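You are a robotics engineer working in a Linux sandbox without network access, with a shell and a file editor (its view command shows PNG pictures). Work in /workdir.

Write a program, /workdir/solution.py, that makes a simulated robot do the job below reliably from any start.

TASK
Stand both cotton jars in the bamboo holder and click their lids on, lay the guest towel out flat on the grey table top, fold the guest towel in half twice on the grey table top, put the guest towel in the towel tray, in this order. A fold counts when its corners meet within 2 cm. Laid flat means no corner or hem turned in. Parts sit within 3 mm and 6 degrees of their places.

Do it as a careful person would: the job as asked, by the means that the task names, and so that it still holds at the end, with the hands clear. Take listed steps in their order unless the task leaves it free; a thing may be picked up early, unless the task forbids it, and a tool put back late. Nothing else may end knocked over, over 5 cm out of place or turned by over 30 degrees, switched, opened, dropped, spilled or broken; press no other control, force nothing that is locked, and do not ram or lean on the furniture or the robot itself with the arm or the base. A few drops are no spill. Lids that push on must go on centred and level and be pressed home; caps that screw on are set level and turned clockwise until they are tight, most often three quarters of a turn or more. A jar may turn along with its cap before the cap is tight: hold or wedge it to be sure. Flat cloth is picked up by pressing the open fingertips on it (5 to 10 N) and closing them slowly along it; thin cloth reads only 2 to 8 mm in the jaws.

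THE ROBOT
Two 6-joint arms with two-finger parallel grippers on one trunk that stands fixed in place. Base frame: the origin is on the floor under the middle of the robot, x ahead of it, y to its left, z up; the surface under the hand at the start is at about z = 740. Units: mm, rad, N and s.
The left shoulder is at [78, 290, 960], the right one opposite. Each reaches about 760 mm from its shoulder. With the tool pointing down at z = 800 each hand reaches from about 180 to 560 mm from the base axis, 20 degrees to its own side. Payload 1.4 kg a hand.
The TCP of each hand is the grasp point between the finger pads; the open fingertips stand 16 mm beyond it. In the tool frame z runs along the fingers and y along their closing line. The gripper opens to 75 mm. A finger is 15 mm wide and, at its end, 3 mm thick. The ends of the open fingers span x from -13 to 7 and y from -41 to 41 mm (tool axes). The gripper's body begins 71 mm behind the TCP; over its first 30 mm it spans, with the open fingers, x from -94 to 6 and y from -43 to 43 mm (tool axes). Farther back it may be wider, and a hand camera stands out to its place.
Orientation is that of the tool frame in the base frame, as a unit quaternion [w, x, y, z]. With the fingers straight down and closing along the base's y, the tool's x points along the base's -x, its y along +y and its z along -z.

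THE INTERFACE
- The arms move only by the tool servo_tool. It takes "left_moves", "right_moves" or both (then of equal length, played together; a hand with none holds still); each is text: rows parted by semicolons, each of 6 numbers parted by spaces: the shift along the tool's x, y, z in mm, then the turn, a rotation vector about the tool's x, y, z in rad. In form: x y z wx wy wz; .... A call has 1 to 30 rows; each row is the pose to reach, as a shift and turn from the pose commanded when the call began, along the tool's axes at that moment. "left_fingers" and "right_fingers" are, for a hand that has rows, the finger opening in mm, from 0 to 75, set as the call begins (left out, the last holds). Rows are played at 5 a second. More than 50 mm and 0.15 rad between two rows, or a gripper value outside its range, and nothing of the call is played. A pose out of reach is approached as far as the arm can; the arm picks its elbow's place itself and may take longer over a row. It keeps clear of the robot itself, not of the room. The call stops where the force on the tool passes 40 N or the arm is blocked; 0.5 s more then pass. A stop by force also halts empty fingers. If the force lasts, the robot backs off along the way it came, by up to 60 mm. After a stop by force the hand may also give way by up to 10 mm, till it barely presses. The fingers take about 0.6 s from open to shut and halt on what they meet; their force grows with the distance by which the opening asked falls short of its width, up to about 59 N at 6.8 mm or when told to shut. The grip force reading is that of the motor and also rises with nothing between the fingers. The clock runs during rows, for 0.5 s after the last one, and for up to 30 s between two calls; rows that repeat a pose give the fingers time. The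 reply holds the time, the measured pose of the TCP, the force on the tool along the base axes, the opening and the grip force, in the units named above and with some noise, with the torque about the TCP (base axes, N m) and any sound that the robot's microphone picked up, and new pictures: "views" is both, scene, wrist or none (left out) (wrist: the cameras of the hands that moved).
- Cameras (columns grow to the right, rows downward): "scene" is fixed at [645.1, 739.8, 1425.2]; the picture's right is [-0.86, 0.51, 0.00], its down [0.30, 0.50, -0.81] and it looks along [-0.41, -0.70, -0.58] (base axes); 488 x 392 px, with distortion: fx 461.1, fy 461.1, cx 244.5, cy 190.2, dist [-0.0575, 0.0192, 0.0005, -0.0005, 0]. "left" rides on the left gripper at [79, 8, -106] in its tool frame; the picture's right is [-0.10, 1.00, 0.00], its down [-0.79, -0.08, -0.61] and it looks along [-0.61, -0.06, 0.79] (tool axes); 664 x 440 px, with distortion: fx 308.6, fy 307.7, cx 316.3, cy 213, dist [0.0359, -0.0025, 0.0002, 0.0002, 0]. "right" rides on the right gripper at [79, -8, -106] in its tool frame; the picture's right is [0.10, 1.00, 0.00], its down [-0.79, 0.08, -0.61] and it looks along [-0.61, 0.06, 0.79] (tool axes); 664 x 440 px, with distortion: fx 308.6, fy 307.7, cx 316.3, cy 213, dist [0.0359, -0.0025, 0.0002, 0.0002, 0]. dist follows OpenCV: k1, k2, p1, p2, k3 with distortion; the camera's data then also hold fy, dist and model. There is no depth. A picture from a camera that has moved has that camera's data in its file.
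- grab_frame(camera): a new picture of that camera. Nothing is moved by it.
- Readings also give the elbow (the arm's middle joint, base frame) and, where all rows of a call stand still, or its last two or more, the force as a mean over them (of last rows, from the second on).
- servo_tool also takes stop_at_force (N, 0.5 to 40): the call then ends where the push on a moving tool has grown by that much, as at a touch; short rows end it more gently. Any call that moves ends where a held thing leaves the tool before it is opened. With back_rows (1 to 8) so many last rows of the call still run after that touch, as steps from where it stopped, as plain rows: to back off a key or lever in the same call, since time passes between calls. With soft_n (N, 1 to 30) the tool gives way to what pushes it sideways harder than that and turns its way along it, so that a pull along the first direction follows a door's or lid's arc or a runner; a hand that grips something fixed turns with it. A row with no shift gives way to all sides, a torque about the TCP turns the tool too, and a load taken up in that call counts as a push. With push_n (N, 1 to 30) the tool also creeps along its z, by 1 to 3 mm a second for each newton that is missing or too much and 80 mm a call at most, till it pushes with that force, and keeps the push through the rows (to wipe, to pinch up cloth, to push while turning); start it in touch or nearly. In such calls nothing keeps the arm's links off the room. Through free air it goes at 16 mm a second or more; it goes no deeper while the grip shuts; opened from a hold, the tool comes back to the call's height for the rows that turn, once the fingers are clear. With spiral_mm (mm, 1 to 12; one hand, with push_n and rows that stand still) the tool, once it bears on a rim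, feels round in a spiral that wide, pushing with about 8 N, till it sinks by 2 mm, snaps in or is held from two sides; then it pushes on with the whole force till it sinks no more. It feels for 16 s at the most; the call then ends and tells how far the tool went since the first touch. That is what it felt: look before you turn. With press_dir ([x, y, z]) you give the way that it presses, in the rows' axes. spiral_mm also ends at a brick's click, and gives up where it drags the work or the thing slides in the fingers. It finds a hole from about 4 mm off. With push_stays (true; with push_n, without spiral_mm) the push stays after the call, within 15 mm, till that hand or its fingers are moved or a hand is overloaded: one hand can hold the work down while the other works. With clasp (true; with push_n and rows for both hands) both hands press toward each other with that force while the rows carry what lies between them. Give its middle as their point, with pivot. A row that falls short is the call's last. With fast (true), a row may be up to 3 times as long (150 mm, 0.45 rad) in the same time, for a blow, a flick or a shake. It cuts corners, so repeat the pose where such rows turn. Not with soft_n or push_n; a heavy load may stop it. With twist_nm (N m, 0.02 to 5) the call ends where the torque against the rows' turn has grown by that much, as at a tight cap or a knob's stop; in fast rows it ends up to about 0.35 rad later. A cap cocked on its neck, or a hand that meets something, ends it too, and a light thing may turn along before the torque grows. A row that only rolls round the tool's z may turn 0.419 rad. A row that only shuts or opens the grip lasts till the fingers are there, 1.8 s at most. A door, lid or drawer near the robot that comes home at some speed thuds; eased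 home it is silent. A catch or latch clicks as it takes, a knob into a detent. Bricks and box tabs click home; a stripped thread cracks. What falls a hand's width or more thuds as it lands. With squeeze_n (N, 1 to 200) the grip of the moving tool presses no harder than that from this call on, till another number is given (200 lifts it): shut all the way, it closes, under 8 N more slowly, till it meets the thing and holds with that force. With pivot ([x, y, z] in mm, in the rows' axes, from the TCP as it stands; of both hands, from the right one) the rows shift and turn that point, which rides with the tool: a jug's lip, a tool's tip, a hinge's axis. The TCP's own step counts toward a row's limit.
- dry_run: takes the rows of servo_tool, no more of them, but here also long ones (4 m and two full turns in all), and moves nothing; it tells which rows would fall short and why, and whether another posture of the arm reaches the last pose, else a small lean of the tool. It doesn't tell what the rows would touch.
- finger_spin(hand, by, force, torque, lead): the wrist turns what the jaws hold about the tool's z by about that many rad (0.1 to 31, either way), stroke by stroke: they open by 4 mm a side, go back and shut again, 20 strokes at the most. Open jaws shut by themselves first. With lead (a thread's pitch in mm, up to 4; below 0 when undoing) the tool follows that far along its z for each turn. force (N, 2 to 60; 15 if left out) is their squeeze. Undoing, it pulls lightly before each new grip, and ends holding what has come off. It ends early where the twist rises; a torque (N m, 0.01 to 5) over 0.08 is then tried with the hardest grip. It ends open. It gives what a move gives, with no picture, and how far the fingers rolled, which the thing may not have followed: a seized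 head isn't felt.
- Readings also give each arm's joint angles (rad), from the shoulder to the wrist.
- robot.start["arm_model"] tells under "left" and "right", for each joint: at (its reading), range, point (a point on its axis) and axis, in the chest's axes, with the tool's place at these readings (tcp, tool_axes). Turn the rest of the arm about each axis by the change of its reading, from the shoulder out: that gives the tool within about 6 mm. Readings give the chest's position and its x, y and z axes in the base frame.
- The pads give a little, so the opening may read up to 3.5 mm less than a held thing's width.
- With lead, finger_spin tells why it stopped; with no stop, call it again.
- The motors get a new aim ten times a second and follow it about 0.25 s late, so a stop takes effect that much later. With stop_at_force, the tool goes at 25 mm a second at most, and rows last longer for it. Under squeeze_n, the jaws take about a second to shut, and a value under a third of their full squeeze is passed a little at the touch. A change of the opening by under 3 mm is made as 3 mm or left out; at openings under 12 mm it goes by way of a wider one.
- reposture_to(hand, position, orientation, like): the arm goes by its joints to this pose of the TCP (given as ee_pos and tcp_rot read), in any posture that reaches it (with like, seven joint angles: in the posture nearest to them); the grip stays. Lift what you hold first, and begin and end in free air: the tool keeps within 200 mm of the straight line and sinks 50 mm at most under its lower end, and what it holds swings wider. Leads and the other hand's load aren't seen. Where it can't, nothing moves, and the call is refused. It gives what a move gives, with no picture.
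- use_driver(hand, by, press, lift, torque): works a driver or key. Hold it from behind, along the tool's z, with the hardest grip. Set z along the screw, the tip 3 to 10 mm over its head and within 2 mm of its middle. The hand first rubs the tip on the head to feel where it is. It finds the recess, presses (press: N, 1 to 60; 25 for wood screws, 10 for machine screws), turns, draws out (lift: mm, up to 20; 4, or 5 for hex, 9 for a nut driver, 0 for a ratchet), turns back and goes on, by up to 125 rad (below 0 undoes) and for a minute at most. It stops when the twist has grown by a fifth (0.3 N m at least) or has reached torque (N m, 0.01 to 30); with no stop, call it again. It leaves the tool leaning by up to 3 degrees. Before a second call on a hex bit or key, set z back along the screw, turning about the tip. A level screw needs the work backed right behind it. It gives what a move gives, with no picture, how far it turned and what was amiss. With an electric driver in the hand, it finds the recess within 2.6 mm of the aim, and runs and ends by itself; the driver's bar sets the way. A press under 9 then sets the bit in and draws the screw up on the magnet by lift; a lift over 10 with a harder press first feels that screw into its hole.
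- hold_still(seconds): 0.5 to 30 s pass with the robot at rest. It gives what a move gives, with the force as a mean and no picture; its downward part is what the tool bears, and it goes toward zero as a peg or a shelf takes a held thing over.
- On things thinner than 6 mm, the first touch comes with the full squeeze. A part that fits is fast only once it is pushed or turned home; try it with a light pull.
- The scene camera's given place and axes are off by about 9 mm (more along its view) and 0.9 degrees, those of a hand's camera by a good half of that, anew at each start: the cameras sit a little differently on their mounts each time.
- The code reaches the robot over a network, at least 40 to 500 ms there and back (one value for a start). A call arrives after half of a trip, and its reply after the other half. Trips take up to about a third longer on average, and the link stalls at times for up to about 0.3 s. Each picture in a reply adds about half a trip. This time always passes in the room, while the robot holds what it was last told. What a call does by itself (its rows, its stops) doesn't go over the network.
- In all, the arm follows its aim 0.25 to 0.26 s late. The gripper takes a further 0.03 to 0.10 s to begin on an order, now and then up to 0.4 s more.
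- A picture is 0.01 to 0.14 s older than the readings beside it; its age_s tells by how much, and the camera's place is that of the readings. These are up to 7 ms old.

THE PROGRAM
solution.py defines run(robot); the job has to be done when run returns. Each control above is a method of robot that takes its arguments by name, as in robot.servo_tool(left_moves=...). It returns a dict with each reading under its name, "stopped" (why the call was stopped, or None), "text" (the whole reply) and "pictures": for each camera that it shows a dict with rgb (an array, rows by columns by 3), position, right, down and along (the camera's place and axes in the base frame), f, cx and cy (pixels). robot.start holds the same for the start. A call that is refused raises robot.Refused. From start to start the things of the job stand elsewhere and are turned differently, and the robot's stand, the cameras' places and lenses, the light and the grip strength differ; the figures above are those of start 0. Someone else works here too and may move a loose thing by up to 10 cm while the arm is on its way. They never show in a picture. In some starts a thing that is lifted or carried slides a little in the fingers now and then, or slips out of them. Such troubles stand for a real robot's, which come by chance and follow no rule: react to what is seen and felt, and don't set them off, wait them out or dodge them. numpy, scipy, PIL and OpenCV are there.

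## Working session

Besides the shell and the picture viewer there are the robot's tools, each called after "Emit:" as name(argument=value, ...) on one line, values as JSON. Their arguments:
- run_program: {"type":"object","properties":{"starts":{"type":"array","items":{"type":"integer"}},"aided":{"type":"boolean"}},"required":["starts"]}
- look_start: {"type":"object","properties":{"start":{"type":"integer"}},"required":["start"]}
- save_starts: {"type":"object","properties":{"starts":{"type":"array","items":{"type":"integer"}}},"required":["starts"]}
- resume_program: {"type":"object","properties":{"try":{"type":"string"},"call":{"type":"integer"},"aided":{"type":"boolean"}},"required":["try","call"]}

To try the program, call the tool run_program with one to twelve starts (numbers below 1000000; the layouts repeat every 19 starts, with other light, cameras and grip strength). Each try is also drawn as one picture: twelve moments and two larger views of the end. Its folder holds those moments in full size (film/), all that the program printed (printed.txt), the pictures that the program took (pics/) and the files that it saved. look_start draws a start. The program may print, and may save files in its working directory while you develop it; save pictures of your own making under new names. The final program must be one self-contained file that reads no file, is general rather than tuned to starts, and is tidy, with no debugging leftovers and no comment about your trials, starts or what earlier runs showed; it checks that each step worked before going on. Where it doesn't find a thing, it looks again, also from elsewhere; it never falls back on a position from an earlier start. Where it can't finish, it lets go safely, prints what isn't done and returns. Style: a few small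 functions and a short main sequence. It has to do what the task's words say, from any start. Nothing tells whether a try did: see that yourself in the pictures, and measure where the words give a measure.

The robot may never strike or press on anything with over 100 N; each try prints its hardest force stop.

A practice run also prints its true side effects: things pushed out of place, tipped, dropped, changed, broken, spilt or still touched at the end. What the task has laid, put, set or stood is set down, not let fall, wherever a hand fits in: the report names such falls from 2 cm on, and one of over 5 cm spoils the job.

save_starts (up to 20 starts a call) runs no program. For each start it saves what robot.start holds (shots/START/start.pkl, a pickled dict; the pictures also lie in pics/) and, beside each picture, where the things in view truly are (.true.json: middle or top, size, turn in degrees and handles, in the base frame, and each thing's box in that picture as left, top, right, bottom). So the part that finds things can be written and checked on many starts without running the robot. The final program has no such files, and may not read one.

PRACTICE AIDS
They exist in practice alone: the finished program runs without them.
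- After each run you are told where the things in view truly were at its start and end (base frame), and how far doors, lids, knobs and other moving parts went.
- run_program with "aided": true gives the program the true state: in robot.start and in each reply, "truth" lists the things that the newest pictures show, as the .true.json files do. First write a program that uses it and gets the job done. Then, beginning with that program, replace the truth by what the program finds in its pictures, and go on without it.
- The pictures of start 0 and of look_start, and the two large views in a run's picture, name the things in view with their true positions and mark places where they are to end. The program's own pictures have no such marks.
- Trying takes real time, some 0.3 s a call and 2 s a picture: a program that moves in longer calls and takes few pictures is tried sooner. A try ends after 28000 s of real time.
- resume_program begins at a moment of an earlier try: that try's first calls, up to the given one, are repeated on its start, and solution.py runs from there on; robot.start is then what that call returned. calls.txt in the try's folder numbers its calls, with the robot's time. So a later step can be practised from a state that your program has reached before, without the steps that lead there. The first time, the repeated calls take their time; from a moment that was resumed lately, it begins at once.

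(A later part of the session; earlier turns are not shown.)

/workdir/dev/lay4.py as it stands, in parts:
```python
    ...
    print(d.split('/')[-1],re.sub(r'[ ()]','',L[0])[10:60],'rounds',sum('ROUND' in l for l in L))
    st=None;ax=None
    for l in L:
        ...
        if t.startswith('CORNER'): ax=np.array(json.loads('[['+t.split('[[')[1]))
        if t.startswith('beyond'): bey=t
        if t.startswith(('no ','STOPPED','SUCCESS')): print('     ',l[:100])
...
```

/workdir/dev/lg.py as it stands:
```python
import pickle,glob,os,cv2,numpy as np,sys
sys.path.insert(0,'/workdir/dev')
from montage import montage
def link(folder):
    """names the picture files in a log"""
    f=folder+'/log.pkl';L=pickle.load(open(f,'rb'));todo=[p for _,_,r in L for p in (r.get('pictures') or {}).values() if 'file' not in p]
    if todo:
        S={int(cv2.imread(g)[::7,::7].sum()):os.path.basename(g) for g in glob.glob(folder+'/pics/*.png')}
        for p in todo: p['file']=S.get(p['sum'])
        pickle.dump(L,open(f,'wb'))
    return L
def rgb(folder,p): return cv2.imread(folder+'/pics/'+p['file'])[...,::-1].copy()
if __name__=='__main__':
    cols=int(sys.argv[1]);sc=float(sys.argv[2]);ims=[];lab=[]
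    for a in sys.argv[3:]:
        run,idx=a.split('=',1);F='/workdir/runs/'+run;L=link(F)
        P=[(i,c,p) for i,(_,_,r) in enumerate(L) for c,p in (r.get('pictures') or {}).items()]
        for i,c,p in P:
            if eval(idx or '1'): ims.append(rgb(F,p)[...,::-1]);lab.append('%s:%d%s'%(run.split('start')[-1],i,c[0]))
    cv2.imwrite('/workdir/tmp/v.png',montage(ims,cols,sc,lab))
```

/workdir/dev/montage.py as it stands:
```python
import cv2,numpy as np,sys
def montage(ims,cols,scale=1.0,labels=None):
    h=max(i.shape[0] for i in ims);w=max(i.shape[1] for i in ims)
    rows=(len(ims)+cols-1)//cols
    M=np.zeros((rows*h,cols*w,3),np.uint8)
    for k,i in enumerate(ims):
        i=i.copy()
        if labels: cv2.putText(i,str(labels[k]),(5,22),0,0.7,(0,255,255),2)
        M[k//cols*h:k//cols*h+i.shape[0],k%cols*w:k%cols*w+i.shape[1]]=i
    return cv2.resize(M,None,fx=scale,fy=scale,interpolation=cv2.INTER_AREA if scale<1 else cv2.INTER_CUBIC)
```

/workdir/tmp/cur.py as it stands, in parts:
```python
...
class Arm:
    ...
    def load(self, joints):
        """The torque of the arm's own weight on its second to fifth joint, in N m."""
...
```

Emit:
run_program(starts=[96,98,103,114,99,101,102,110,111,113,107,100], aided=true)

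```text
start 96: the program ran to its end; ended at 1424 s after 552 calls; force stops 0; side effects: gt tray was pushed out of place; picture: runs/099_start96/film.png
truly, at the start (base frame, mm): bamboo holder middle [661.0, -259.0, 750.0], turned -36.0 degrees; cotton bud jar middle [356.0, -96.0, 775.0], turned 7.0 degrees; cotton pad jar middle [633.0, 7.0, 775.0], turned 111.0 degrees; bamboo lid middle [517.0, 49.0, 754.0], turned 102.0 degrees; bamboo lid middle [570.0, 180.0, 754.0], turned 22.0 degrees; guest towel middle [300.0, -327.0, 757.0], its own corners [[257.0, -285.0, 743.0], [216.0, -403.0, 743.0], [480.0, -371.0, 743.0], [268.0, -199.0, 752.0]], 37% lying open; grey table top top [380.0, -380.0, 740.0], turned -135.0 degrees; towel tray middle [9.0, -540.0, 752.0], turned -135.0 degrees
truly, at the end (base frame, mm): bamboo holder middle [671.0, -240.0, 750.0], turned -13.0 degrees; cotton bud jar middle [629.0, -232.0, 783.0], turned -22.0 degrees; cotton pad jar middle [712.0, -249.0, 783.0], turned 98.0 degrees; bamboo lid middle [712.0, -249.0, 826.0], turned 82.0 degrees; bamboo lid middle [629.0, -232.0, 826.0], turned -30.0 degrees; guest towel middle [-19.0, -626.0, 761.0], its own corners [[-10.0, -716.0, 761.0], [-17.0, -746.0, 752.0], [-25.0, -730.0, 749.0], [-5.0, -741.0, 749.0]], 26% lying open; grey table top top [380.0, -380.0, 740.0], turned -135.0 degrees; tray top [-10.0, -630.0, 746.0], turned -134.0 degrees; pack of toilet rolls middle [925.0, -189.0, 840.0], turned -140.0 degrees
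variant 9 (35, 0.3)
Failed('the holder is not to be found') ['put_back', 'search']
calls 553 clock 1424.3 real 2859

start 98: the program ran to its end; ended at 1212 s after 486 calls; force stops 0; side effects: none; picture: runs/099_start98/film.png
truly, at the start (base frame, mm): bamboo holder middle [528.0, -135.0, 750.0], turned -165.0 degrees; cotton bud jar middle [588.0, 68.0, 775.0], turned 72.0 degrees; cotton pad jar middle [691.0, -86.0, 775.0], turned -125.0 degrees; bamboo lid middle [336.0, -29.0, 754.0], turned -161.0 degrees; bamboo lid middle [383.0, 39.0, 754.0], turned -58.0 degrees; guest towel middle [315.0, -297.0, 758.0], its own corners [[265.0, -260.0, 743.0], [259.0, -389.0, 743.0], [493.0, -296.0, 743.0], [232.0, -220.0, 779.0]], 31% lying open; grey table top top [380.0, -380.0, 740.0], turned -135.0 degrees; tray top [9.0, -540.0, 746.0], turned -135.0 degrees; towel tray middle [9.0, -540.0, 752.0], turned -135.0 degrees
truly, at the end (base frame, mm): bamboo holder middle [532.0, -139.0, 750.0], turned -166.0 degrees; cotton bud jar middle [573.0, -129.0, 783.0], turned 55.0 degrees; cotton pad jar middle [489.0, -149.0, 783.0], turned -150.0 degrees; bamboo lid middle [489.0, -149.0, 826.0], turned 174.0 degrees; bamboo lid middle [573.0, -129.0, 826.0], turned -87.0 degrees; guest towel middle [412.0, -251.0, 746.0], its own corners [[625.0, -383.0, 745.0], [344.0, -484.0, 743.0], [228.0, -85.0, 744.0], [496.0, -64.0, 743.0]], 84% lying open; grey table top top [380.0, -380.0, 740.0], turned -135.0 degrees; towel tray middle [11.0, -539.0, 752.0], turned -135.0 degrees
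variant 5 (35, 0.3)
time up
calls 487 clock 1212.2 real 2620

start 103: the program ran to its end; ended at 1712 s after 646 calls; force stops 1, the hardest at 40 N; side effects: gt tray was pushed out of place; picture: runs/099_start103/film.png
truly, at the start (base frame, mm): bamboo holder middle [527.0, -88.0, 750.0], turned 139.0 degrees; cotton bud jar middle [695.0, -165.0, 775.0], turned 123.0 degrees; cotton pad jar middle [430.0, 44.0, 775.0], turned 41.0 degrees; bamboo lid middle [619.0, -56.0, 754.0], turned 118.0 degrees; bamboo lid middle [545.0, 174.0, 754.0], turned 5.0 degrees; guest towel middle [336.0, -300.0, 758.0], its own corners [[303.0, -247.0, 743.0], [251.0, -368.0, 743.0], [497.0, -365.0, 743.0], [298.0, -191.0, 776.0]], 33% lying open; grey table top top [416.0, -345.0, 740.0], turned -135.0 degrees; towel tray middle [45.0, -504.0, 752.0], turned -135.0 degrees
truly, at the end (base frame, mm): bamboo holder middle [526.0, -99.0, 750.0], turned 128.0 degrees; cotton bud jar middle [499.0, -66.0, 783.0], turned 142.0 degrees; cotton pad jar middle [553.0, -133.0, 783.0], turned 6.0 degrees; bamboo lid middle [499.0, -66.0, 826.0], turned 112.0 degrees; bamboo lid middle [553.0, -133.0, 826.0], turned -32.0 degrees; guest towel middle [533.0, -251.0, 755.0], its own corners [[404.0, -246.0, 746.0], [390.0, -55.0, 743.0], [492.0, -321.0, 743.0], [625.0, -480.0, 755.0]], 35% lying open; grey table top top [416.0, -345.0, 740.0], turned -135.0 degrees; tray top [19.0, -640.0, 746.0], turned -134.0 degrees
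variant 10 (25, 0.15)
time up
Failed('the holder is not to be found') ['put_back', 'search']
calls 647 clock 1711.5 real 3009

start 114: the program ran to its end; ended at 948 s after 401 calls; force stops 0; side effects: none; picture: runs/099_start114/film.png
truly, at the start (base frame, mm): bamboo holder middle [527.0, 192.0, 750.0], turned -112.0 degrees; cotton bud jar middle [230.0, 400.0, 775.0], turned 92.0 degrees; cotton pad jar middle [349.0, 171.0, 775.0], turned 56.0 degrees; bamboo lid middle [243.0, 314.0, 754.0], turned -116.0 degrees; bamboo lid middle [349.0, 297.0, 754.0], turned -87.0 degrees; guest towel middle [405.0, -76.0, 758.0], its own corners [[349.0, -105.0, 743.0], [450.0, -182.0, 743.0], [497.0, 75.0, 743.0], [314.0, -78.0, 775.0]], 33% lying open; grey table top top [538.0, -100.0, 740.0], turned -90.0 degrees; tray top [388.0, -475.0, 746.0], turned -90.0 degrees; towel tray middle [388.0, -475.0, 752.0], turned -90.0 degrees
truly, at the end (base frame, mm): bamboo holder middle [529.0, 199.0, 750.0], turned -112.0 degrees; cotton bud jar middle [513.0, 158.0, 783.0], turned 134.0 degrees; cotton pad jar middle [544.0, 239.0, 783.0], turned 71.0 degrees; bamboo lid middle [513.0, 158.0, 826.0], turned 147.0 degrees; bamboo lid middle [544.0, 239.0, 826.0], turned -94.0 degrees; guest towel middle [372.0, -494.0, 758.0], its own corners [[493.0, -525.0, 760.0], [483.0, -531.0, 769.0], [487.0, -537.0, 749.0], [494.0, -529.0, 753.0]], 26% lying open; grey table top top [538.0, -100.0, 740.0], turned -90.0 degrees; tray top [388.0, -475.0, 746.0], turned -90.0 degrees; towel tray middle [388.0, -475.0, 752.0], turned -90.0 degrees
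variant 7 (35, 0.3)
calls 402 clock 948.3 real 1937

start 99: the program ran to its end; ended at 1227 s after 466 calls; force stops 0; side effects: none; picture: runs/099_start99/film.png
truly, at the start (base frame, mm): bamboo holder middle [536.0, 234.0, 750.0], turned 49.0 degrees; cotton bud jar middle [436.0, 80.0, 775.0], turned -23.0 degrees; cotton pad jar middle [416.0, -7.0, 775.0], turned 83.0 degrees; bamboo lid middle [277.0, 77.0, 754.0], turned -22.0 degrees; bamboo lid middle [291.0, 166.0, 754.0], turned 78.0 degrees; guest towel middle [448.0, -186.0, 758.0], its own corners [[393.0, -193.0, 743.0], [462.0, -296.0, 743.0], [579.0, -62.0, 743.0], [335.0, -179.0, 771.0]], 32% lying open; grey table top top [538.0, -200.0, 740.0], turned -90.0 degrees; tray top [388.0, -575.0, 746.0], turned -90.0 degrees; towel tray middle [388.0, -575.0, 752.0], turned -90.0 degrees
truly, at the end (base frame, mm): bamboo holder middle [536.0, 235.0, 750.0], turned 49.0 degrees; cotton bud jar middle [563.0, 268.0, 783.0], turned 3.0 degrees; cotton pad jar middle [507.0, 202.0, 783.0], turned 108.0 degrees; bamboo lid middle [563.0, 268.0, 826.0], turned 34.0 degrees; bamboo lid middle [507.0, 202.0, 826.0], turned 96.0 degrees; guest towel middle [510.0, -148.0, 756.0], its own corners [[527.0, 19.0, 763.0], [578.0, -220.0, 755.0], [582.0, -262.0, 761.0], [565.0, -282.0, 770.0]], 28% lying open; grey table top top [538.0, -200.0, 740.0], turned -90.0 degrees; tray top [388.0, -575.0, 746.0], turned -90.0 degrees; towel tray middle [388.0, -575.0, 752.0], turned -90.0 degrees
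variant 6 (25, 0.15)
time up
calls 467 clock 1226.7 real 2578

start 101: the program ran to its end; ended at 265 s after 102 calls; force stops 0; side effects: none; picture: runs/099_start101/film.png
truly, at the start (base frame, mm): bamboo holder middle [365.0, 491.0, 750.0], turned -101.0 degrees; cotton bud jar middle [275.0, 342.0, 775.0], turned 148.0 degrees; cotton pad jar middle [501.0, 341.0, 775.0], turned 32.0 degrees; bamboo lid middle [197.0, 539.0, 754.0], turned 78.0 degrees; bamboo lid middle [365.0, 319.0, 754.0], turned 154.0 degrees; guest towel middle [395.0, 83.0, 759.0], its own corners [[336.0, 62.0, 743.0], [441.0, -16.0, 743.0], [492.0, 230.0, 743.0], [284.0, 61.0, 779.0]], 31% lying open; grey table top top [488.0, 100.0, 740.0], turned -90.0 degrees; tray top [338.0, -275.0, 746.0], turned -90.0 degrees; towel tray middle [338.0, -275.0, 752.0], turned -90.0 degrees
truly, at the end (base frame, mm): bamboo holder middle [364.0, 495.0, 750.0], turned -101.0 degrees; cotton bud jar middle [373.0, 537.0, 783.0], turned 156.0 degrees; cotton pad jar middle [350.0, 451.0, 788.0], turned 57.0 degrees; bamboo lid middle [197.0, 539.0, 754.0], turned 78.0 degrees; bamboo lid middle [365.0, 319.0, 754.0], turned 154.0 degrees; guest towel middle [395.0, 83.0, 759.0], its own corners [[336.0, 62.0, 743.0], [441.0, -16.0, 743.0], [492.0, 230.0, 743.0], [284.0, 61.0, 779.0]], 31% lying open; grey table top top [488.0, 100.0, 740.0], turned -90.0 degrees; tray top [338.0, -275.0, 746.0], turned -90.0 degrees; towel tray middle [338.0, -275.0, 752.0], turned -90.0 degrees
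variant 4 (25, 0.15)
Failed('a green jar would not go into its place') ['fill_holder']
calls 103 clock 264.5 real 474

start 102: the program ran to its end; ended at 1462 s after 594 calls; force stops 0; side effects: none; picture: runs/099_start102/film.png
truly, at the start (base frame, mm): bamboo holder middle [596.0, 190.0, 750.0], turned 65.0 degrees; cotton bud jar middle [530.0, 389.0, 775.0], turned -25.0 degrees; cotton pad jar middle [336.0, 105.0, 775.0], turned 154.0 degrees; bamboo lid middle [249.0, 41.0, 754.0], turned -154.0 degrees; bamboo lid middle [331.0, 231.0, 754.0], turned 178.0 degrees; guest towel middle [413.0, -127.0, 757.0], its own corners [[357.0, -146.0, 743.0], [448.0, -235.0, 743.0], [534.0, 9.0, 743.0], [287.0, -106.0, 770.0]], 36% lying open; grey table top top [538.0, -100.0, 740.0], turned -90.0 degrees; tray top [388.0, -475.0, 746.0], turned -90.0 degrees; towel tray middle [388.0, -475.0, 752.0], turned -90.0 degrees
truly, at the end (base frame, mm): bamboo holder middle [596.0, 198.0, 750.0], turned 72.0 degrees; cotton bud jar middle [582.0, 157.0, 783.0], turned -50.0 degrees; cotton pad jar middle [610.0, 238.0, 783.0], turned -171.0 degrees; bamboo lid middle [582.0, 157.0, 826.0], turned -85.0 degrees; bamboo lid middle [610.0, 238.0, 826.0], turned -139.0 degrees; guest towel middle [519.0, 1.0, 756.0], its own corners [[462.0, 166.0, 743.0], [496.0, 176.0, 749.0], [552.0, -201.0, 762.0], [567.0, -185.0, 770.0]], 29% lying open; grey table top top [538.0, -100.0, 740.0], turned -90.0 degrees; tray top [388.0, -475.0, 746.0], turned -90.0 degrees; towel tray middle [388.0, -475.0, 752.0], turned -90.0 degrees; pack of toilet rolls middle [788.0, 420.0, 840.0], turned -95.0 degrees
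variant 1 (35, 0.3)
time up
Failed('the holder is not to be found') ['put_back', 'search']
calls 595 clock 1462.3 real 3105

start 110: the program ran to its end; ended at 1204 s after 501 calls; force stops 1, the hardest at 40 N; side effects: none; picture: runs/099_start110/film.png
truly, at the start (base frame, mm): bamboo holder middle [680.0, 36.0, 750.0], turned -77.0 degrees; cotton bud jar middle [397.0, 246.0, 775.0], turned -120.0 degrees; cotton pad jar middle [372.0, 142.0, 775.0], turned -106.0 degrees; bamboo lid middle [351.0, 371.0, 754.0], turned 48.0 degrees; bamboo lid middle [297.0, 113.0, 754.0], turned 91.0 degrees; guest towel middle [505.0, -171.0, 758.0], its own corners [[441.0, -168.0, 743.0], [499.0, -283.0, 743.0], [655.0, -65.0, 743.0], [392.0, -120.0, 764.0]], 34% lying open; grey table top top [588.0, -150.0, 740.0], turned -90.0 degrees; tray top [438.0, -525.0, 746.0], turned -90.0 degrees
truly, at the end (base frame, mm): bamboo holder middle [683.0, 18.0, 750.0], turned -84.0 degrees; cotton bud jar middle [687.0, -25.0, 783.0], turned -124.0 degrees; cotton pad jar middle [679.0, 60.0, 783.0], turned -99.0 degrees; bamboo lid middle [687.0, -25.0, 826.0], turned -30.0 degrees; bamboo lid middle [679.0, 60.0, 826.0], turned 135.0 degrees; guest towel middle [430.0, -555.0, 762.0], its own corners [[552.0, -582.0, 750.0], [553.0, -576.0, 755.0], [556.0, -575.0, 761.0], [538.0, -586.0, 767.0]], 23% lying open; grey table top top [588.0, -150.0, 740.0], turned -90.0 degrees; tray top [438.0, -525.0, 746.0], turned -90.0 degrees; towel tray middle [438.0, -525.0, 752.0], turned -90.0 degrees
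variant 3 (35, 0.3)
calls 502 clock 1203.9 real 2516

start 111: the program ran to its end; ended at 961 s after 375 calls; force stops 0; side effects: none; picture: runs/099_start111/film.png
truly, at the start (base frame, mm): bamboo holder middle [714.0, 41.0, 750.0], turned -174.0 degrees; cotton bud jar middle [523.0, 13.0, 775.0], turned 166.0 degrees; cotton pad jar middle [363.0, 129.0, 775.0], turned -152.0 degrees; bamboo lid middle [268.0, 195.0, 754.0], turned -102.0 degrees; bamboo lid middle [394.0, -55.0, 754.0], turned 27.0 degrees; guest towel middle [489.0, -247.0, 759.0], its own corners [[423.0, -239.0, 743.0], [491.0, -357.0, 743.0], [631.0, -153.0, 743.0], [375.0, -214.0, 770.0]], 31% lying open; grey table top top [588.0, -250.0, 740.0], turned -90.0 degrees; tray top [438.0, -625.0, 746.0], turned -90.0 degrees
truly, at the end (base frame, mm): bamboo holder middle [712.0, 67.0, 750.0], turned -176.0 degrees; cotton bud jar middle [755.0, 70.0, 783.0], turned 163.0 degrees; cotton pad jar middle [671.0, 65.0, 783.0], turned -148.0 degrees; bamboo lid middle [671.0, 65.0, 826.0], turned -55.0 degrees; bamboo lid middle [755.0, 70.0, 826.0], turned 56.0 degrees; guest towel middle [430.0, -645.0, 762.0], its own corners [[541.0, -701.0, 749.0], [545.0, -692.0, 757.0], [546.0, -697.0, 762.0], [527.0, -698.0, 771.0]], 25% lying open; grey table top top [588.0, -250.0, 740.0], turned -90.0 degrees; tray top [438.0, -625.0, 746.0], turned -90.0 degrees; towel tray middle [438.0, -625.0, 752.0], turned -90.0 degrees
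variant 0 (25, 0.15)
calls 376 clock 960.6 real 1995

start 113: the program ran to its end; ended at 1113 s after 451 calls; force stops 2, the hardest at 40 N; side effects: none; picture: runs/099_start113/film.png
truly, at the start (base frame, mm): bamboo holder middle [494.0, 511.0, 750.0], turned 144.0 degrees; cotton bud jar middle [327.0, 457.0, 775.0], turned -162.0 degrees; cotton pad jar middle [286.0, 268.0, 775.0], turned 21.0 degrees; bamboo lid middle [227.0, 420.0, 754.0], turned -130.0 degrees; bamboo lid middle [268.0, 570.0, 754.0], turned 47.0 degrees; guest towel middle [385.0, 127.0, 758.0], its own corners [[336.0, 100.0, 743.0], [436.0, 29.0, 743.0], [477.0, 271.0, 743.0], [287.0, 108.0, 776.0]], 32% lying open; grey table top top [488.0, 100.0, 740.0], turned -90.0 degrees; tray top [338.0, -275.0, 746.0], turned -90.0 degrees; towel tray middle [338.0, -275.0, 752.0], turned -90.0 degrees
truly, at the end (base frame, mm): bamboo holder middle [494.0, 511.0, 750.0], turned 144.0 degrees; cotton bud jar middle [529.0, 486.0, 783.0], turned -171.0 degrees; cotton pad jar middle [460.0, 536.0, 783.0], turned 60.0 degrees; bamboo lid middle [460.0, 536.0, 826.0], turned 161.0 degrees; bamboo lid middle [529.0, 486.0, 826.0], turned 15.0 degrees; guest towel middle [550.0, 140.0, 754.0], its own corners [[538.0, 307.0, 743.0], [558.0, 355.0, 743.0], [504.0, -12.0, 743.0], [510.0, 65.0, 743.0]], 36% lying open; grey table top top [488.0, 100.0, 740.0], turned -90.0 degrees; tray top [338.0, -275.0, 746.0], turned -90.0 degrees; towel tray middle [338.0, -275.0, 752.0], turned -90.0 degrees
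variant 2 (25, 0.15)
time up
calls 452 clock 1112.5 real 2570

start 107: the program ran to its end; ended at 1432 s after 532 calls; force stops 2, the hardest at 40 N; side effects: none; picture: runs/099_start107/film.png
truly, at the start (base frame, mm): bamboo holder middle [433.0, 368.0, 750.0], turned 116.0 degrees; cotton bud jar middle [630.0, 295.0, 775.0], turned 174.0 degrees; cotton pad jar middle [303.0, 414.0, 775.0], turned -124.0 degrees; bamboo lid middle [572.0, 474.0, 754.0], turned -154.0 degrees; bamboo lid middle [431.0, 574.0, 754.0], turned -116.0 degrees; guest towel middle [392.0, 48.0, 758.0], its own corners [[335.0, 53.0, 743.0], [379.0, -61.0, 743.0], [552.0, 129.0, 743.0], [283.0, 95.0, 768.0]], 33% lying open; grey table top top [538.0, 50.0, 740.0], turned -90.0 degrees; tray top [388.0, -325.0, 746.0], turned -90.0 degrees; towel tray middle [388.0, -325.0, 752.0], turned -90.0 degrees
truly, at the end (base frame, mm): bamboo holder middle [433.0, 374.0, 750.0], turned 115.0 degrees; cotton bud jar middle [414.0, 414.0, 783.0], turned -168.0 degrees; cotton pad jar middle [451.0, 335.0, 783.0], turned -146.0 degrees; bamboo lid middle [414.0, 414.0, 826.0], turned -155.0 degrees; bamboo lid middle [451.0, 335.0, 826.0], turned -148.0 degrees; guest towel middle [382.0, -105.0, 758.0], its own corners [[445.0, -124.0, 782.0], [442.0, -137.0, 790.0], [377.0, 70.0, 745.0], [445.0, -130.0, 763.0]], 26% lying open; grey table top top [538.0, 50.0, 740.0], turned -90.0 degrees; tray top [388.0, -325.0, 746.0], turned -90.0 degrees; towel tray middle [388.0, -325.0, 752.0], turned -90.0 degrees
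variant 8 (25, 0.15)
time up
calls 533 clock 1431.9 real 2784

start 100: the program ran to its end; ended at 1332 s after 560 calls; force stops 1, the hardest at 40 N; side effects: none; picture: runs/099_start100/film.png
truly, at the start (base frame, mm): bamboo holder middle [599.0, 333.0, 750.0], turned 74.0 degrees; cotton bud jar middle [275.0, 384.0, 775.0], turned -85.0 degrees; cotton pad jar middle [381.0, 274.0, 775.0], turned 166.0 degrees; bamboo lid middle [194.0, 399.0, 754.0], turned -8.0 degrees; bamboo lid middle [254.0, 213.0, 754.0], turned 53.0 degrees; guest towel middle [418.0, 78.0, 758.0], its own corners [[357.0, 92.0, 743.0], [402.0, -33.0, 743.0], [576.0, 176.0, 743.0], [311.0, 115.0, 768.0]], 34% lying open; grey table top top [488.0, 50.0, 740.0], turned -90.0 degrees; tray top [338.0, -325.0, 746.0], turned -90.0 degrees; towel tray middle [338.0, -325.0, 752.0], turned -90.0 degrees
truly, at the end (base frame, mm): bamboo holder middle [604.0, 343.0, 750.0], turned 78.0 degrees; cotton bud jar middle [594.0, 300.0, 783.0], turned -153.0 degrees; cotton pad jar middle [612.0, 385.0, 783.0], turned 179.0 degrees; bamboo lid middle [594.0, 300.0, 826.0], turned -31.0 degrees; bamboo lid middle [612.0, 385.0, 826.0], turned 147.0 degrees; guest towel middle [560.0, 55.0, 750.0], its own corners [[532.0, -131.0, 746.0], [457.0, -55.0, 743.0], [546.0, 270.0, 788.0], [425.0, 141.0, 749.0]], 46% lying open; grey table top top [488.0, 50.0, 740.0], turned -90.0 degrees; tray top [338.0, -325.0, 746.0], turned -90.0 degrees; towel tray middle [338.0, -325.0, 752.0], turned -90.0 degrees
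variant 11 (35, 0.3)
time up
calls 561 clock 1331.9 real 2669
```

```bash
cd /workdir; python3 dev/lay4.py 099 2>&1 | cut -c1-190
```

```text
099_start100 35,0.3 rounds 10
   F1 [241] [441.4 156.2] fill 0.89 short 18 17
   FO2 [266] [211.6 162. ] fill 0.95 [[0,0,3],[12,-8,9],[11,5,11],[-2,0,19]] max 16 
Traceback (most recent call last):
  File "/workdir/dev/lay4.py", line 22, in <module>
    print('  ',st[:2]+st[-1],l.split()[0],sides,str(Q.round().astype(int).tolist()).replace(' ',''),'max %.0f'%spread(P),bey if st=='TRAY' else '');st=None
                                                                                                                         ^^^
NameError: name 'bey' is not defined
```

```bash
cd /workdir; cut -c1-200 runs/099_start101/dbg.txt
```

```text
[0] variant (25, 0.15)
[25] PLAN white jar left [ 0.  10.2 35.9] 0.0
[28] take white jar 0.8 [279.6 338.8 740. ]
[30] take white jar 80.5 [250.1 413.7 740. ]
[31] lost
[33] PLAN white jar left [ 0.  30.9 35.9] 0.0
[35] take white jar 0.8 [250.6 414.5 740. ]
[37] take white jar 0.7 [249.9 414.3 740. ]
[38] at grip [-1.  -0.6  0.4]
[41] held white jar [ 0.9  0.2 -5.1] [ 0.6 -1.1 -1.3] 0.93
[41] support holder 0.7 [370.2 487.8 740. ]
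[43] down False [ 0.2 -0.1 -1.2] [2.1 1.6 3.1]
[46] holder 0.9
[46] confirm [0.7 0.2 0. ]
[46] PLAN green jar left [10.   4.8 25.7] 0.5
[48] take green jar 0.7 [505.6 337.3 740. ]
[50] take green jar 0.8 [506.  336.6 740. ]
[51] at grip [ 0.2 -0.7 -1.3]
[54] held green jar [1.1 0.2 0.4] [-0.1  0.3  3.2] 1.02
[54] support holder 3.2 [372.  491.3 740. ]
[56] down True [-0.2  1.6 12.1] [-2.5 -0.7  3.3]
[57] held green jar [ 1.1 -0.   0. ] [-0.2 -0.3  2.2] 1.03
[58] spiral [-0.7  4.7 12.1] [-1.2 -5.1 11. ] {'the left tool went since the first touch': [-0.4, 2.9, 0.8]}
[59] down False [-5.4  1.5  4. ] [-1.6 -4.4 31.3]
[62] holder 1.7
[62] confirm False
[64] confirm [-16.3  -4.2   0. ]
[64] lost
[66] PLAN green jar left [ 0.  26.8 11.4] 0.4
[68] take green jar None [345.4 444.2 760. ]
[68] lost
[70] PLAN green jar left [ 0.  26.9 11.4] 0.4
[72] take green jar None [344.8 444.5 760. ]
[72] lost
[74] PLAN green jar left [ 0.  26.6 11.4] 0.4
[76] take green jar None [345. 443. 760.]
[76] lost
[78] PLAN green jar left [ 0.  26.6 11.4] 0.4
[80] take green jar None [345.1 442.8 760. ]
[80] lost
[82] PLAN green jar left [ 0.  26.8 11.4] 0.4
[84] take green jar None [344.9 443.7 760. ]
[84] lost
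[86] PLAN green jar left [20.  27.  26.4] 0.7
[88] take green jar None [349.1 447.1 748. ]
[88] lost
[90] PLAN green jar left [ 0.  26.8 11.4] 0.4
[92] take green jar None [345.1 443.9 760. ]
[92] lost
[94] PLAN green jar left [ 0.  26.5 11.4] 0.4
[96] take green jar None [351.3 445.5 760. ]
[96] lost
[98] PLAN green jar left [ 0.  26.7 11.4] 0.4
[100] take green jar None [345.  443.5 760. ]
[100] lost
```

```bash
cd /workdir; sed -i "s/st=None;ax=None/st=None;ax=None;bey=''/; s/if t.startswith('beyond'): bey=t/if t.startswith(('beyond','APART')): print('       ',re.sub(r'REL.*','',t))/" dev/lay4.py; python3 dev/lay4.py 099 2>&1 | cut -c1-150
```

```text
099_start100 35,0.3 rounds 10
   F1 [241] [441.4 156.2] fill 0.89 short 18 17
        APART1 [2, 18] 
   FO2 [266] [211.6 162. ] fill 0.95 [[0,0,3],[12,-8,9],[11,5,11],[-2,0,19]] max 16 
        APART [13. 13.] 
   TRY [292] [217.5 159.3] fill 0.90 [[0,0,10],[6,-8,14],[8,6,17],[-11,10,23]] max 25 
        APART [18. 14.] 
        beyond -15.1 middle [-19.7  11.8] turn 1.1
      [297] SUCCESS
   F1 [399] [428.3 157.2] fill 0.90 short 13 12
        APART1 [12, 13] 
   FO2 [424] [216.9 158.8] fill 0.95 [[0,0,3],[8,-9,9],[12,-5,15],[-3,-2,21]] max 16 
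        APART [14.  3.] 
   TRY [449] [213.9 154.2] fill 0.86 [[0,0,9],[4,-7,16],[6,-6,22],[-13,2,27]] max 21 
        APART [20.  2.] 
        beyond -4.5 middle [-19.2   8.1] turn -20.4
099_start101 25,0.15 rounds 0
099_start102 35,0.3 rounds 13
   F1 [184] [433.4 155.5] fill 0.91 short 16 17
        APART1 [16, 17] 
   FO2 [210] [217. 158.] fill 0.95 [[0,0,3],[9,-11,9],[10,2,10],[-3,-4,24]] max 14 
        APART [13. 10.] 
   TRY [239] [211.1 159.6] fill 0.86 [[0,0,9],[4,-11,15],[5,2,16],[-14,6,27]] max 25 
        APART [20.  6.] 
        beyond -2.3 middle [-28.3   2.5] turn -13.4
   F1 [336] [440.8 152.9] fill 0.90 short 4 14
        APART1 [2, 53] 
   FO2 [362] [208.1 167.2] fill 0.91 [[0,0,3],[4,-1,10],[-142,-124,13],[-4,9,14]] max 192 
        APART [14. 67.] 
   TRY [387] [207.6 154.9] fill 0.71 [[0,0,13],[1,-4,23],[-175,-73,19],[-14,8,29]] max 189 
        APART [52. 95.] 
        beyond -20.0 middle [ -5.9 -11.5] turn 17.6
      [408] STOPPED {'right hand out of reach, approached as far as the arm can': 'row 11 (row 11: the arm
   F1 [488] [437.8 155.7] fill 0.90 short 14 16
        APART1 [2, 15] 
   FO2 [513] [213.2 154.2] fill 0.96 [[0,0,3],[11,-4,7],[10,-4,16],[-10,-9,28]] max 22 
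        APART [20.  5.] 
   TRY [542] [214.1 155.5] fill 0.89 [[0,0,10],[7,-5,13],[7,-3,23],[-14,-3,27]] max 21 
        APART [22.  7.] 
        beyond -7.9 middle [-30.3  -1.6] turn -6.4
099_start103 25,0.15 rounds 12
   F1 [234] [426.1 158.7] fill 0.89 short 4 13
        APART1 [1, 14] 
   FO2 [258] [208.9 161.9] fill 0.94 [[0,0,3],[2,-1,12],[-6,7,15],[-15,2,25]] max 17 
        APART [15.  4.] 
   TRY [286] [205.2 153.5] fill 0.86 [[0,0,9],[3,-5,17],[-2,-2,21],[-20,-3,26]] max 23 
        APART [21.  6.] 
        beyond 1.5 middle [-28.7   7.6] turn -25.7
      [331] no fit [False, False]
   F1 [386] [424.2 154.9] fill 0.92 short 7 9
        APART1 [2, 10] 
   FO2 [411] [213.1 162.2] fill 0.95 [[0,0,3],[7,-1,9],[-1,9,15],[-11,4,28]] max 19 
        APART [19.  8.] 
   TRY [441] [212.6 161.2] fill 0.83 [[0,0,9],[5,-4,14],[3,4,22],[-18,6,31]] max 24 
        APART [20.  8.] 
        beyond -1.4 middle [-28.8  -0.9] turn -13.7
   F1 [546] [422.1 160.7] fill 0.89 short 4 33
        APART1 [1, 32] 
   FO2 [572] [209.4 175.9] fill 0.89 [[0,0,3],[4,-3,9],[-174,12,17],[-9,1,18]] max 178 
        APART [11. 56.] 
   TRY [599] [198.4 164. ] fill 0.89 [[0,0,9],[8,-5,15],[-163,6,31],[-18,-2,24]] max 171 
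        APART [25. 53.] 
        beyond -30.9 middle [1.6 6.8] turn 0.8
099_start107 25,0.15 rounds 11
   F1 [170] [432.6 154.1] fill 0.92 short 12 9
        APART1 [12, 9] 
   FO2 [195] [292.3 177.2] fill 0.75 [[0,0,3],[211,-17,17],[211,-19,9],[217,-16,3]] max 218 
        APART [49.  1.] 
   TRY [222] [222.2 167.1] fill 0.70 [[0,0,9],[-216,42,43],[-213,48,41],[-219,47,37]] max 224 
        APART [ 3. 41.] 
        beyond 20.5 middle [-10.  -45.1] turn 59.0
   F1 [298] [430.6 153. ] fill 0.92 short 12 11
        APART1 [12, 11] 
   FO2 [323] [211.5 159.5] fill 0.95 [[0,0,3],[8,-6,9],[9,3,15],[-12,-2,27]] max 21 
        APART [18.  4.] 
   TRY [349] [215.6 158.3] fill 0.86 [[0,0,10],[3,-5,15],[6,2,21],[-15,8,25]] max 22 
        APART [22.  8.] 
        beyond -10.8 middle [-23.   -3.1] turn -9.6
   F1 [446] [425.9 156.7] fill 0.90 short 12 9
        APART1 [5, 10] 
   FO2 [471] [213.2 156.6] fill 0.96 [[0,0,3],[8,-4,9],[12,-5,15],[-8,-7,29]] max 20 
        APART [20. 12.] 
   TRY [497] [203.4 153.2] fill 0.85 [[0,0,10],[4,-6,16],[4,-7,22],[-19,-6,34]] max 23 
        APART [25. 12.] 
        beyond -2.8 middle [-26.3   8.4] turn -31.5
099_start110 35,0.3 rounds 12
   F1 [306] [438.1 155.7] fill 0.89 short 11 11
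        APART1 [11, 11] 
   FO2 [331] [213.  156.1] fill 0.95 [[0,0,3],[7,-8,9],[4,-3,16],[-8,-4,33]] max 16 
        APART [13.  2.] 
   TRY [361] [213.8 157.9] fill 0.87 [[0,0,9],[8,-10,15],[7,-2,21],[-9,1,35]] max 21 
        APART [14.  1.] 
        beyond -3.0 middle [-26.6   0. ] turn -10.2
      [365] SUCCESS
   F1 [435] [431.7 155.2] fill 0.91 short 6 10
        APART1 [2, 10] 
   FO2 [461] [210.  156.4] fill 0.95 [[0,0,3],[4,-3,9],[6,-6,17],[-10,-6,23]] max 16 
        APART [17.  5.] 
   TRY [490] [209.4 152.8] fill 0.82 [[0,0,10],[3,-5,15],[7,-5,21],[-14,-2,27]] max 21 
        APART [2. 3.] 
        beyond -1.0 middle [-32.2   4.3] turn -24.6
      [494] SUCCESS
099_start111 25,0.15 rounds 9
   F1 [310] [427.7 154. ] fill 0.92 short 8 12
        APART1 [9, 12] 
   FO2 [335] [211. 156.] fill 0.94 [[0,0,3],[6,-5,10],[8,-7,16],[-8,-12,32]] max 17 
        APART [15.  3.] 
   TRY [364] [212.5 152.1] fill 0.88 [[0,0,9],[6,-8,17],[6,-3,22],[-13,-5,31]] max 19 
        APART [14.  2.] 
        beyond -7.1 middle [-22.6   7.1] turn -10.0
      [368] SUCCESS
099_start113 25,0.15 rounds 9
      [106] STOPPED {'stopped in row 10 (right hand)': 'the held thing left the tool; the commanded pose i
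   F1 [188] [420.2 158.9] fill 0.87 short 27 21
        APART1 [30, 22] 
   FO2 [213] [214.1 174.9] fill 0.89 [[0,0,3],[-7,30,10],[-11,45,12],[-28,36,25]] max 46 
        APART [69.  2.] 
   TRY [240] [217.4 169. ] fill 0.84 [[0,0,9],[-5,29,13],[-24,34,14],[-47,32,26]] max 57 
        APART [39. 24.] 
        beyond -20.9 middle [-9.3 15.3] turn -10.8
099_start114 35,0.3 rounds 7
   F1 [165] [442.2 156.3] fill 0.89 short 11 10
        APART1 [2, 11] 
   FO2 [190] [218.2 155. ] fill 0.94 [[0,0,3],[9,-7,7],[10,-5,12],[-3,-6,29]] max 13 
        APART [15.  2.] 
   TRY [215] [220.4 151.8] fill 0.93 [[0,0,9],[13,-8,13],[16,-5,18],[2,-3,31]] max 17 
        APART [15.  1.] 
        beyond -7.1 middle [-16.7  10.6] turn -11.4
      [220] SUCCESS
   F1 [329] [438.3 156.4] fill 0.89 short 13 9
        APART1 [1, 12] 
   FO2 [355] [216.5 155.6] fill 0.94 [[0,0,3],[9,-6,7],[4,-9,14],[-6,-8,28]] max 14 
        APART [14.  2.] 
   TRY [381] [217.1 151.4] fill 0.91 [[0,0,9],[9,-5,13],[9,-10,20],[-2,-7,29]] max 13 
        APART [11.  1.] 
        beyond -5.0 middle [-18.6  14.7] turn -17.9
      [386] SUCCESS
099_start96 35,0.3 rounds 16
   F1 [480] [431.9 164.6] fill 0.87 short 40 19
        APART1 [2, 50] 
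   FO2 [506] [224.1 169.8] fill 0.81 [[0,0,3],[18,-6,5],[-11,-21,16],[19,0,10]] max 37 
        APART [ 2. 59.] 
   TRY [533] [225.5 163. ] fill 0.83 [[0,0,9],[21,-9,9],[-2,-20,21],[18,3,12]] max 31 
        APART [ 1. 49.] 
        beyond -23.0 middle [-6.  -2.8] turn 8.7
      [537] SUCCESS
099_start98 35,0.3 rounds 13
   F1 [217] [425.4 156.6] fill 0.91 short 4 10
        APART1 [5, 9] 
   FO2 [242] [213.7 161.8] fill 0.96 [[0,0,3],[4,-2,8],[4,3,15],[-14,-2,27]] max 19 
        APART [20.  9.] 
   TRY [272] [212.9 161.7] fill 0.83 [[0,0,9],[4,-3,14],[5,3,19],[-18,7,27]] max 24 
        APART [23.  8.] 
        beyond -1.1 middle [-34.7  -0.5] turn -14.8
099_start99 25,0.15 rounds 11
   F1 [220] [428.  157.2] fill 0.91 short 13 10
        APART1 [14, 8] 
   FO2 [245] [213.7 160.2] fill 0.95 [[0,0,3],[10,-8,9],[9,0,14],[1,-4,24]] max 13 
        APART [8. 5.] 
   TRY [272] [215.1 159.4] fill 0.89 [[0,0,9],[12,-10,15],[13,0,18],[0,2,29]] max 17 
        APART [13.  2.] 
        beyond -10.9 middle [-26.1   5. ] turn -3.4
      [276] SUCCESS
   F1 [381] [428.9 153.1] fill 0.93 short 9 10
        APART1 [11, 9] 
   FO2 [406] [213.9 161.6] fill 0.95 [[0,0,3],[7,-6,10],[3,4,15],[-6,2,22]] max 16 
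        APART [8. 3.] 
   TRY [433] [212.9 159.5] fill 0.88 [[0,0,9],[8,-8,16],[5,3,20],[-14,6,27]] max 25 
        APART [18.  8.] 
        beyond -3.2 middle [-26.9   0.7] turn -11.2
```

```bash
cd /workdir; python3 dev/lg.py 4 0.6 "099_start101=i in (41,54,57,62,64,68,70,88)"; python3 - <<'E'
import pickle
L=pickle.load(open('/workdir/runs/099_start101/log.pkl','rb'))
for k in (41,46,54,57,62,64,68,88):
    print(k,[(t['name'][:10],t.get('centre'),t.get('yaw'),{a:b for a,b in t.items() if 'tilt' in a or 'lean' in a}) for t in L[k][2]['truth'] if 'jar' in t['name'] or 'holder' in t['name']])
for k in range(55,61): print(k,L[k][2]['stopped'],L[k][2]['left_ee_pos'],L[k][2]['left_ft_force'],L[k][2]['left_opening'])
E
```

```text
41 [('bamboo hol', [365.0, 491.0, 750.0], -101.0, {'tilt': 0}), ('cotton bud', [375.0, 534.0, 849.0], 156.0, {'tilt': 1}), ('cotton pad', [501.0, 341.0, 775.0], 32.0, {'tilt': 0})]
46 [('bamboo hol', [365.0, 491.0, 750.0], -101.0, {'tilt': 0}), ('cotton bud', [374.0, 533.0, 783.0], 156.0, {'tilt': 0}), ('cotton pad', [501.0, 341.0, 775.0], 32.0, {'tilt': 0})]
54 [('bamboo hol', [365.0, 491.0, 750.0], -101.0, {'tilt': 0}), ('cotton bud', [374.0, 533.0, 783.0], 156.0, {'tilt': 0}), ('cotton pad', [345.0, 441.0, 844.0], 53.0, {'tilt': 1})]
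57 [('bamboo hol', [365.0, 491.0, 750.0], -101.0, {'tilt': 0}), ('cotton bud', [374.0, 533.0, 783.0], 156.0, {'tilt': 0}), ('cotton pad', [358.0, 453.0, 795.0], 53.0, {'tilt': 0})]
62 [('bamboo hol', [364.0, 495.0, 750.0], -101.0, {'tilt': 0}), ('cotton bud', [373.0, 537.0, 783.0], 156.0, {'tilt': 0}), ('cotton pad', [350.0, 451.0, 788.0], 57.0, {'tilt': 17})]
64 [('bamboo hol', [364.0, 495.0, 750.0], -101.0, {'tilt': 0}), ('cotton bud', [373.0, 537.0, 783.0], 156.0, {'tilt': 0}), ('cotton pad', [350.0, 451.0, 788.0], 57.0, {'tilt': 17})]
68 [('bamboo hol', [364.0, 495.0, 750.0], -101.0, {'tilt': 0}), ('cotton bud', [373.0, 537.0, 783.0], 156.0, {'tilt': 0}), ('cotton pad', [350.0, 451.0, 788.0], 57.0, {'tilt': 17})]
88 [('bamboo hol', [364.0, 495.0, 750.0], -101.0, {'tilt': 0}), ('cotton bud', [373.0, 537.0, 783.0], 156.0, {'tilt': 0}), ('cotton pad', [350.0, 451.0, 788.0], 57.0, {'tilt': 17})]
55 None [355.3, 450.2, 811.6] [-0.8, -1.5, -0.6] 48.0
56 stopped in row 7 (left hand): the force on the tool changed by as much as was asked; the commanded pose now lies on the row's line, as far along as the tool got [355.8, 449.8, 803.7] [-2.5, -0.7, 3.3] 48.0
57 None [355.5, 450.2, 803.7] [1.9, 0.1, 4.5] 48.0
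58 None [354.0, 454.3, 803.5] [-1.2, -5.1, 11.0] 48.0
59 None [351.2, 449.7, 795.7] [-1.6, -4.4, 31.3] 48.1
60 None [350.1, 454.0, 785.9] [-1.6, -2.6, 0.9] 66.1
```

View /workdir/tmp/v.png

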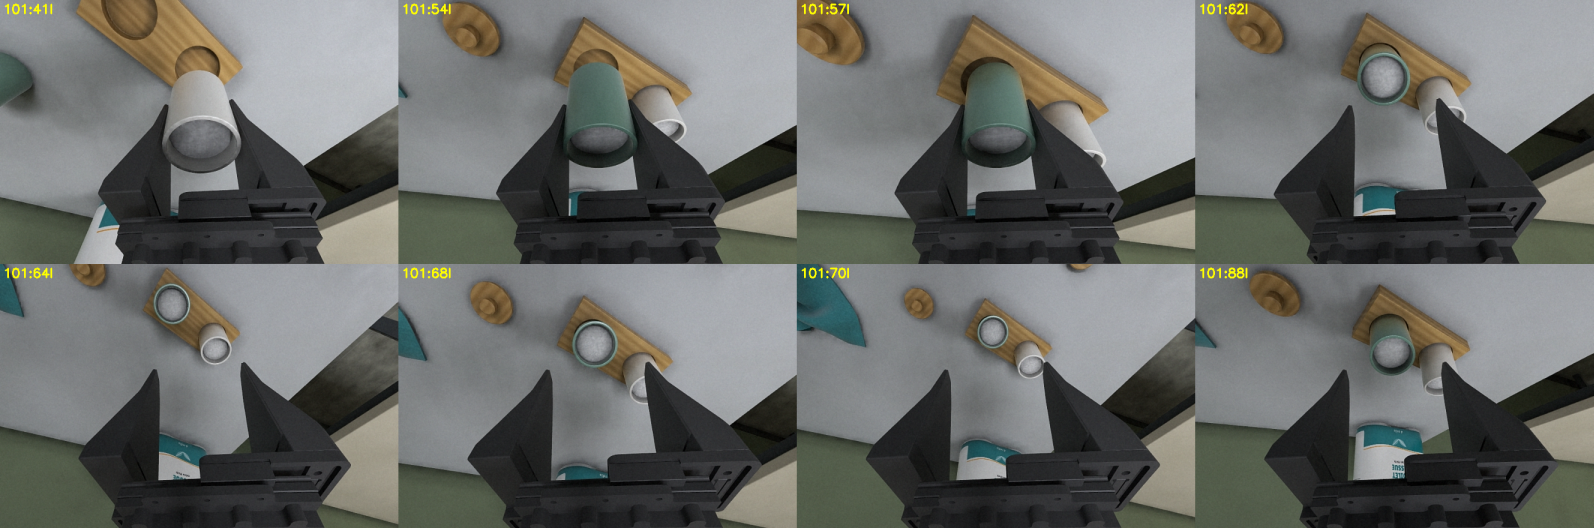

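```bash
cd /workdir; cat > dev/trayv.py <<'E'
"""top views after given tags"""
import sys,glob,re,cv2,os,numpy as np
sys.path.insert(0,'/workdir/dev');from montage import montage
ims=[];lab=[]
for d in sorted(sum([glob.glob('/workdir/runs/%s*'%r) for r in sys.argv[2:]],[])):
    on=False
    for l in open(d+'/dbg.txt'):
        t=l.split('] ',1)[-1]
        if t.startswith(sys.argv[1]): on=True
        if on and t.startswith('seen'):
            k=int(l[1:].split(']')[0]);im=cv2.imread(d+'/top_%03d.png'%k);h=len(im)//2;r=int(os.environ.get('R',95))
            ims.append(cv2.resize(im[h-r:h+r,h-r:h+r],None,fx=1.4,fy=1.4));lab.append('%s:%d'%(d.split('start')[-1],k));on=False
cv2.imwrite('/workdir/tmp/v.png',montage(ims[:24],6,1,lab))
E
python3 dev/trayv.py TRAY 099
```

```text
(no output)
```

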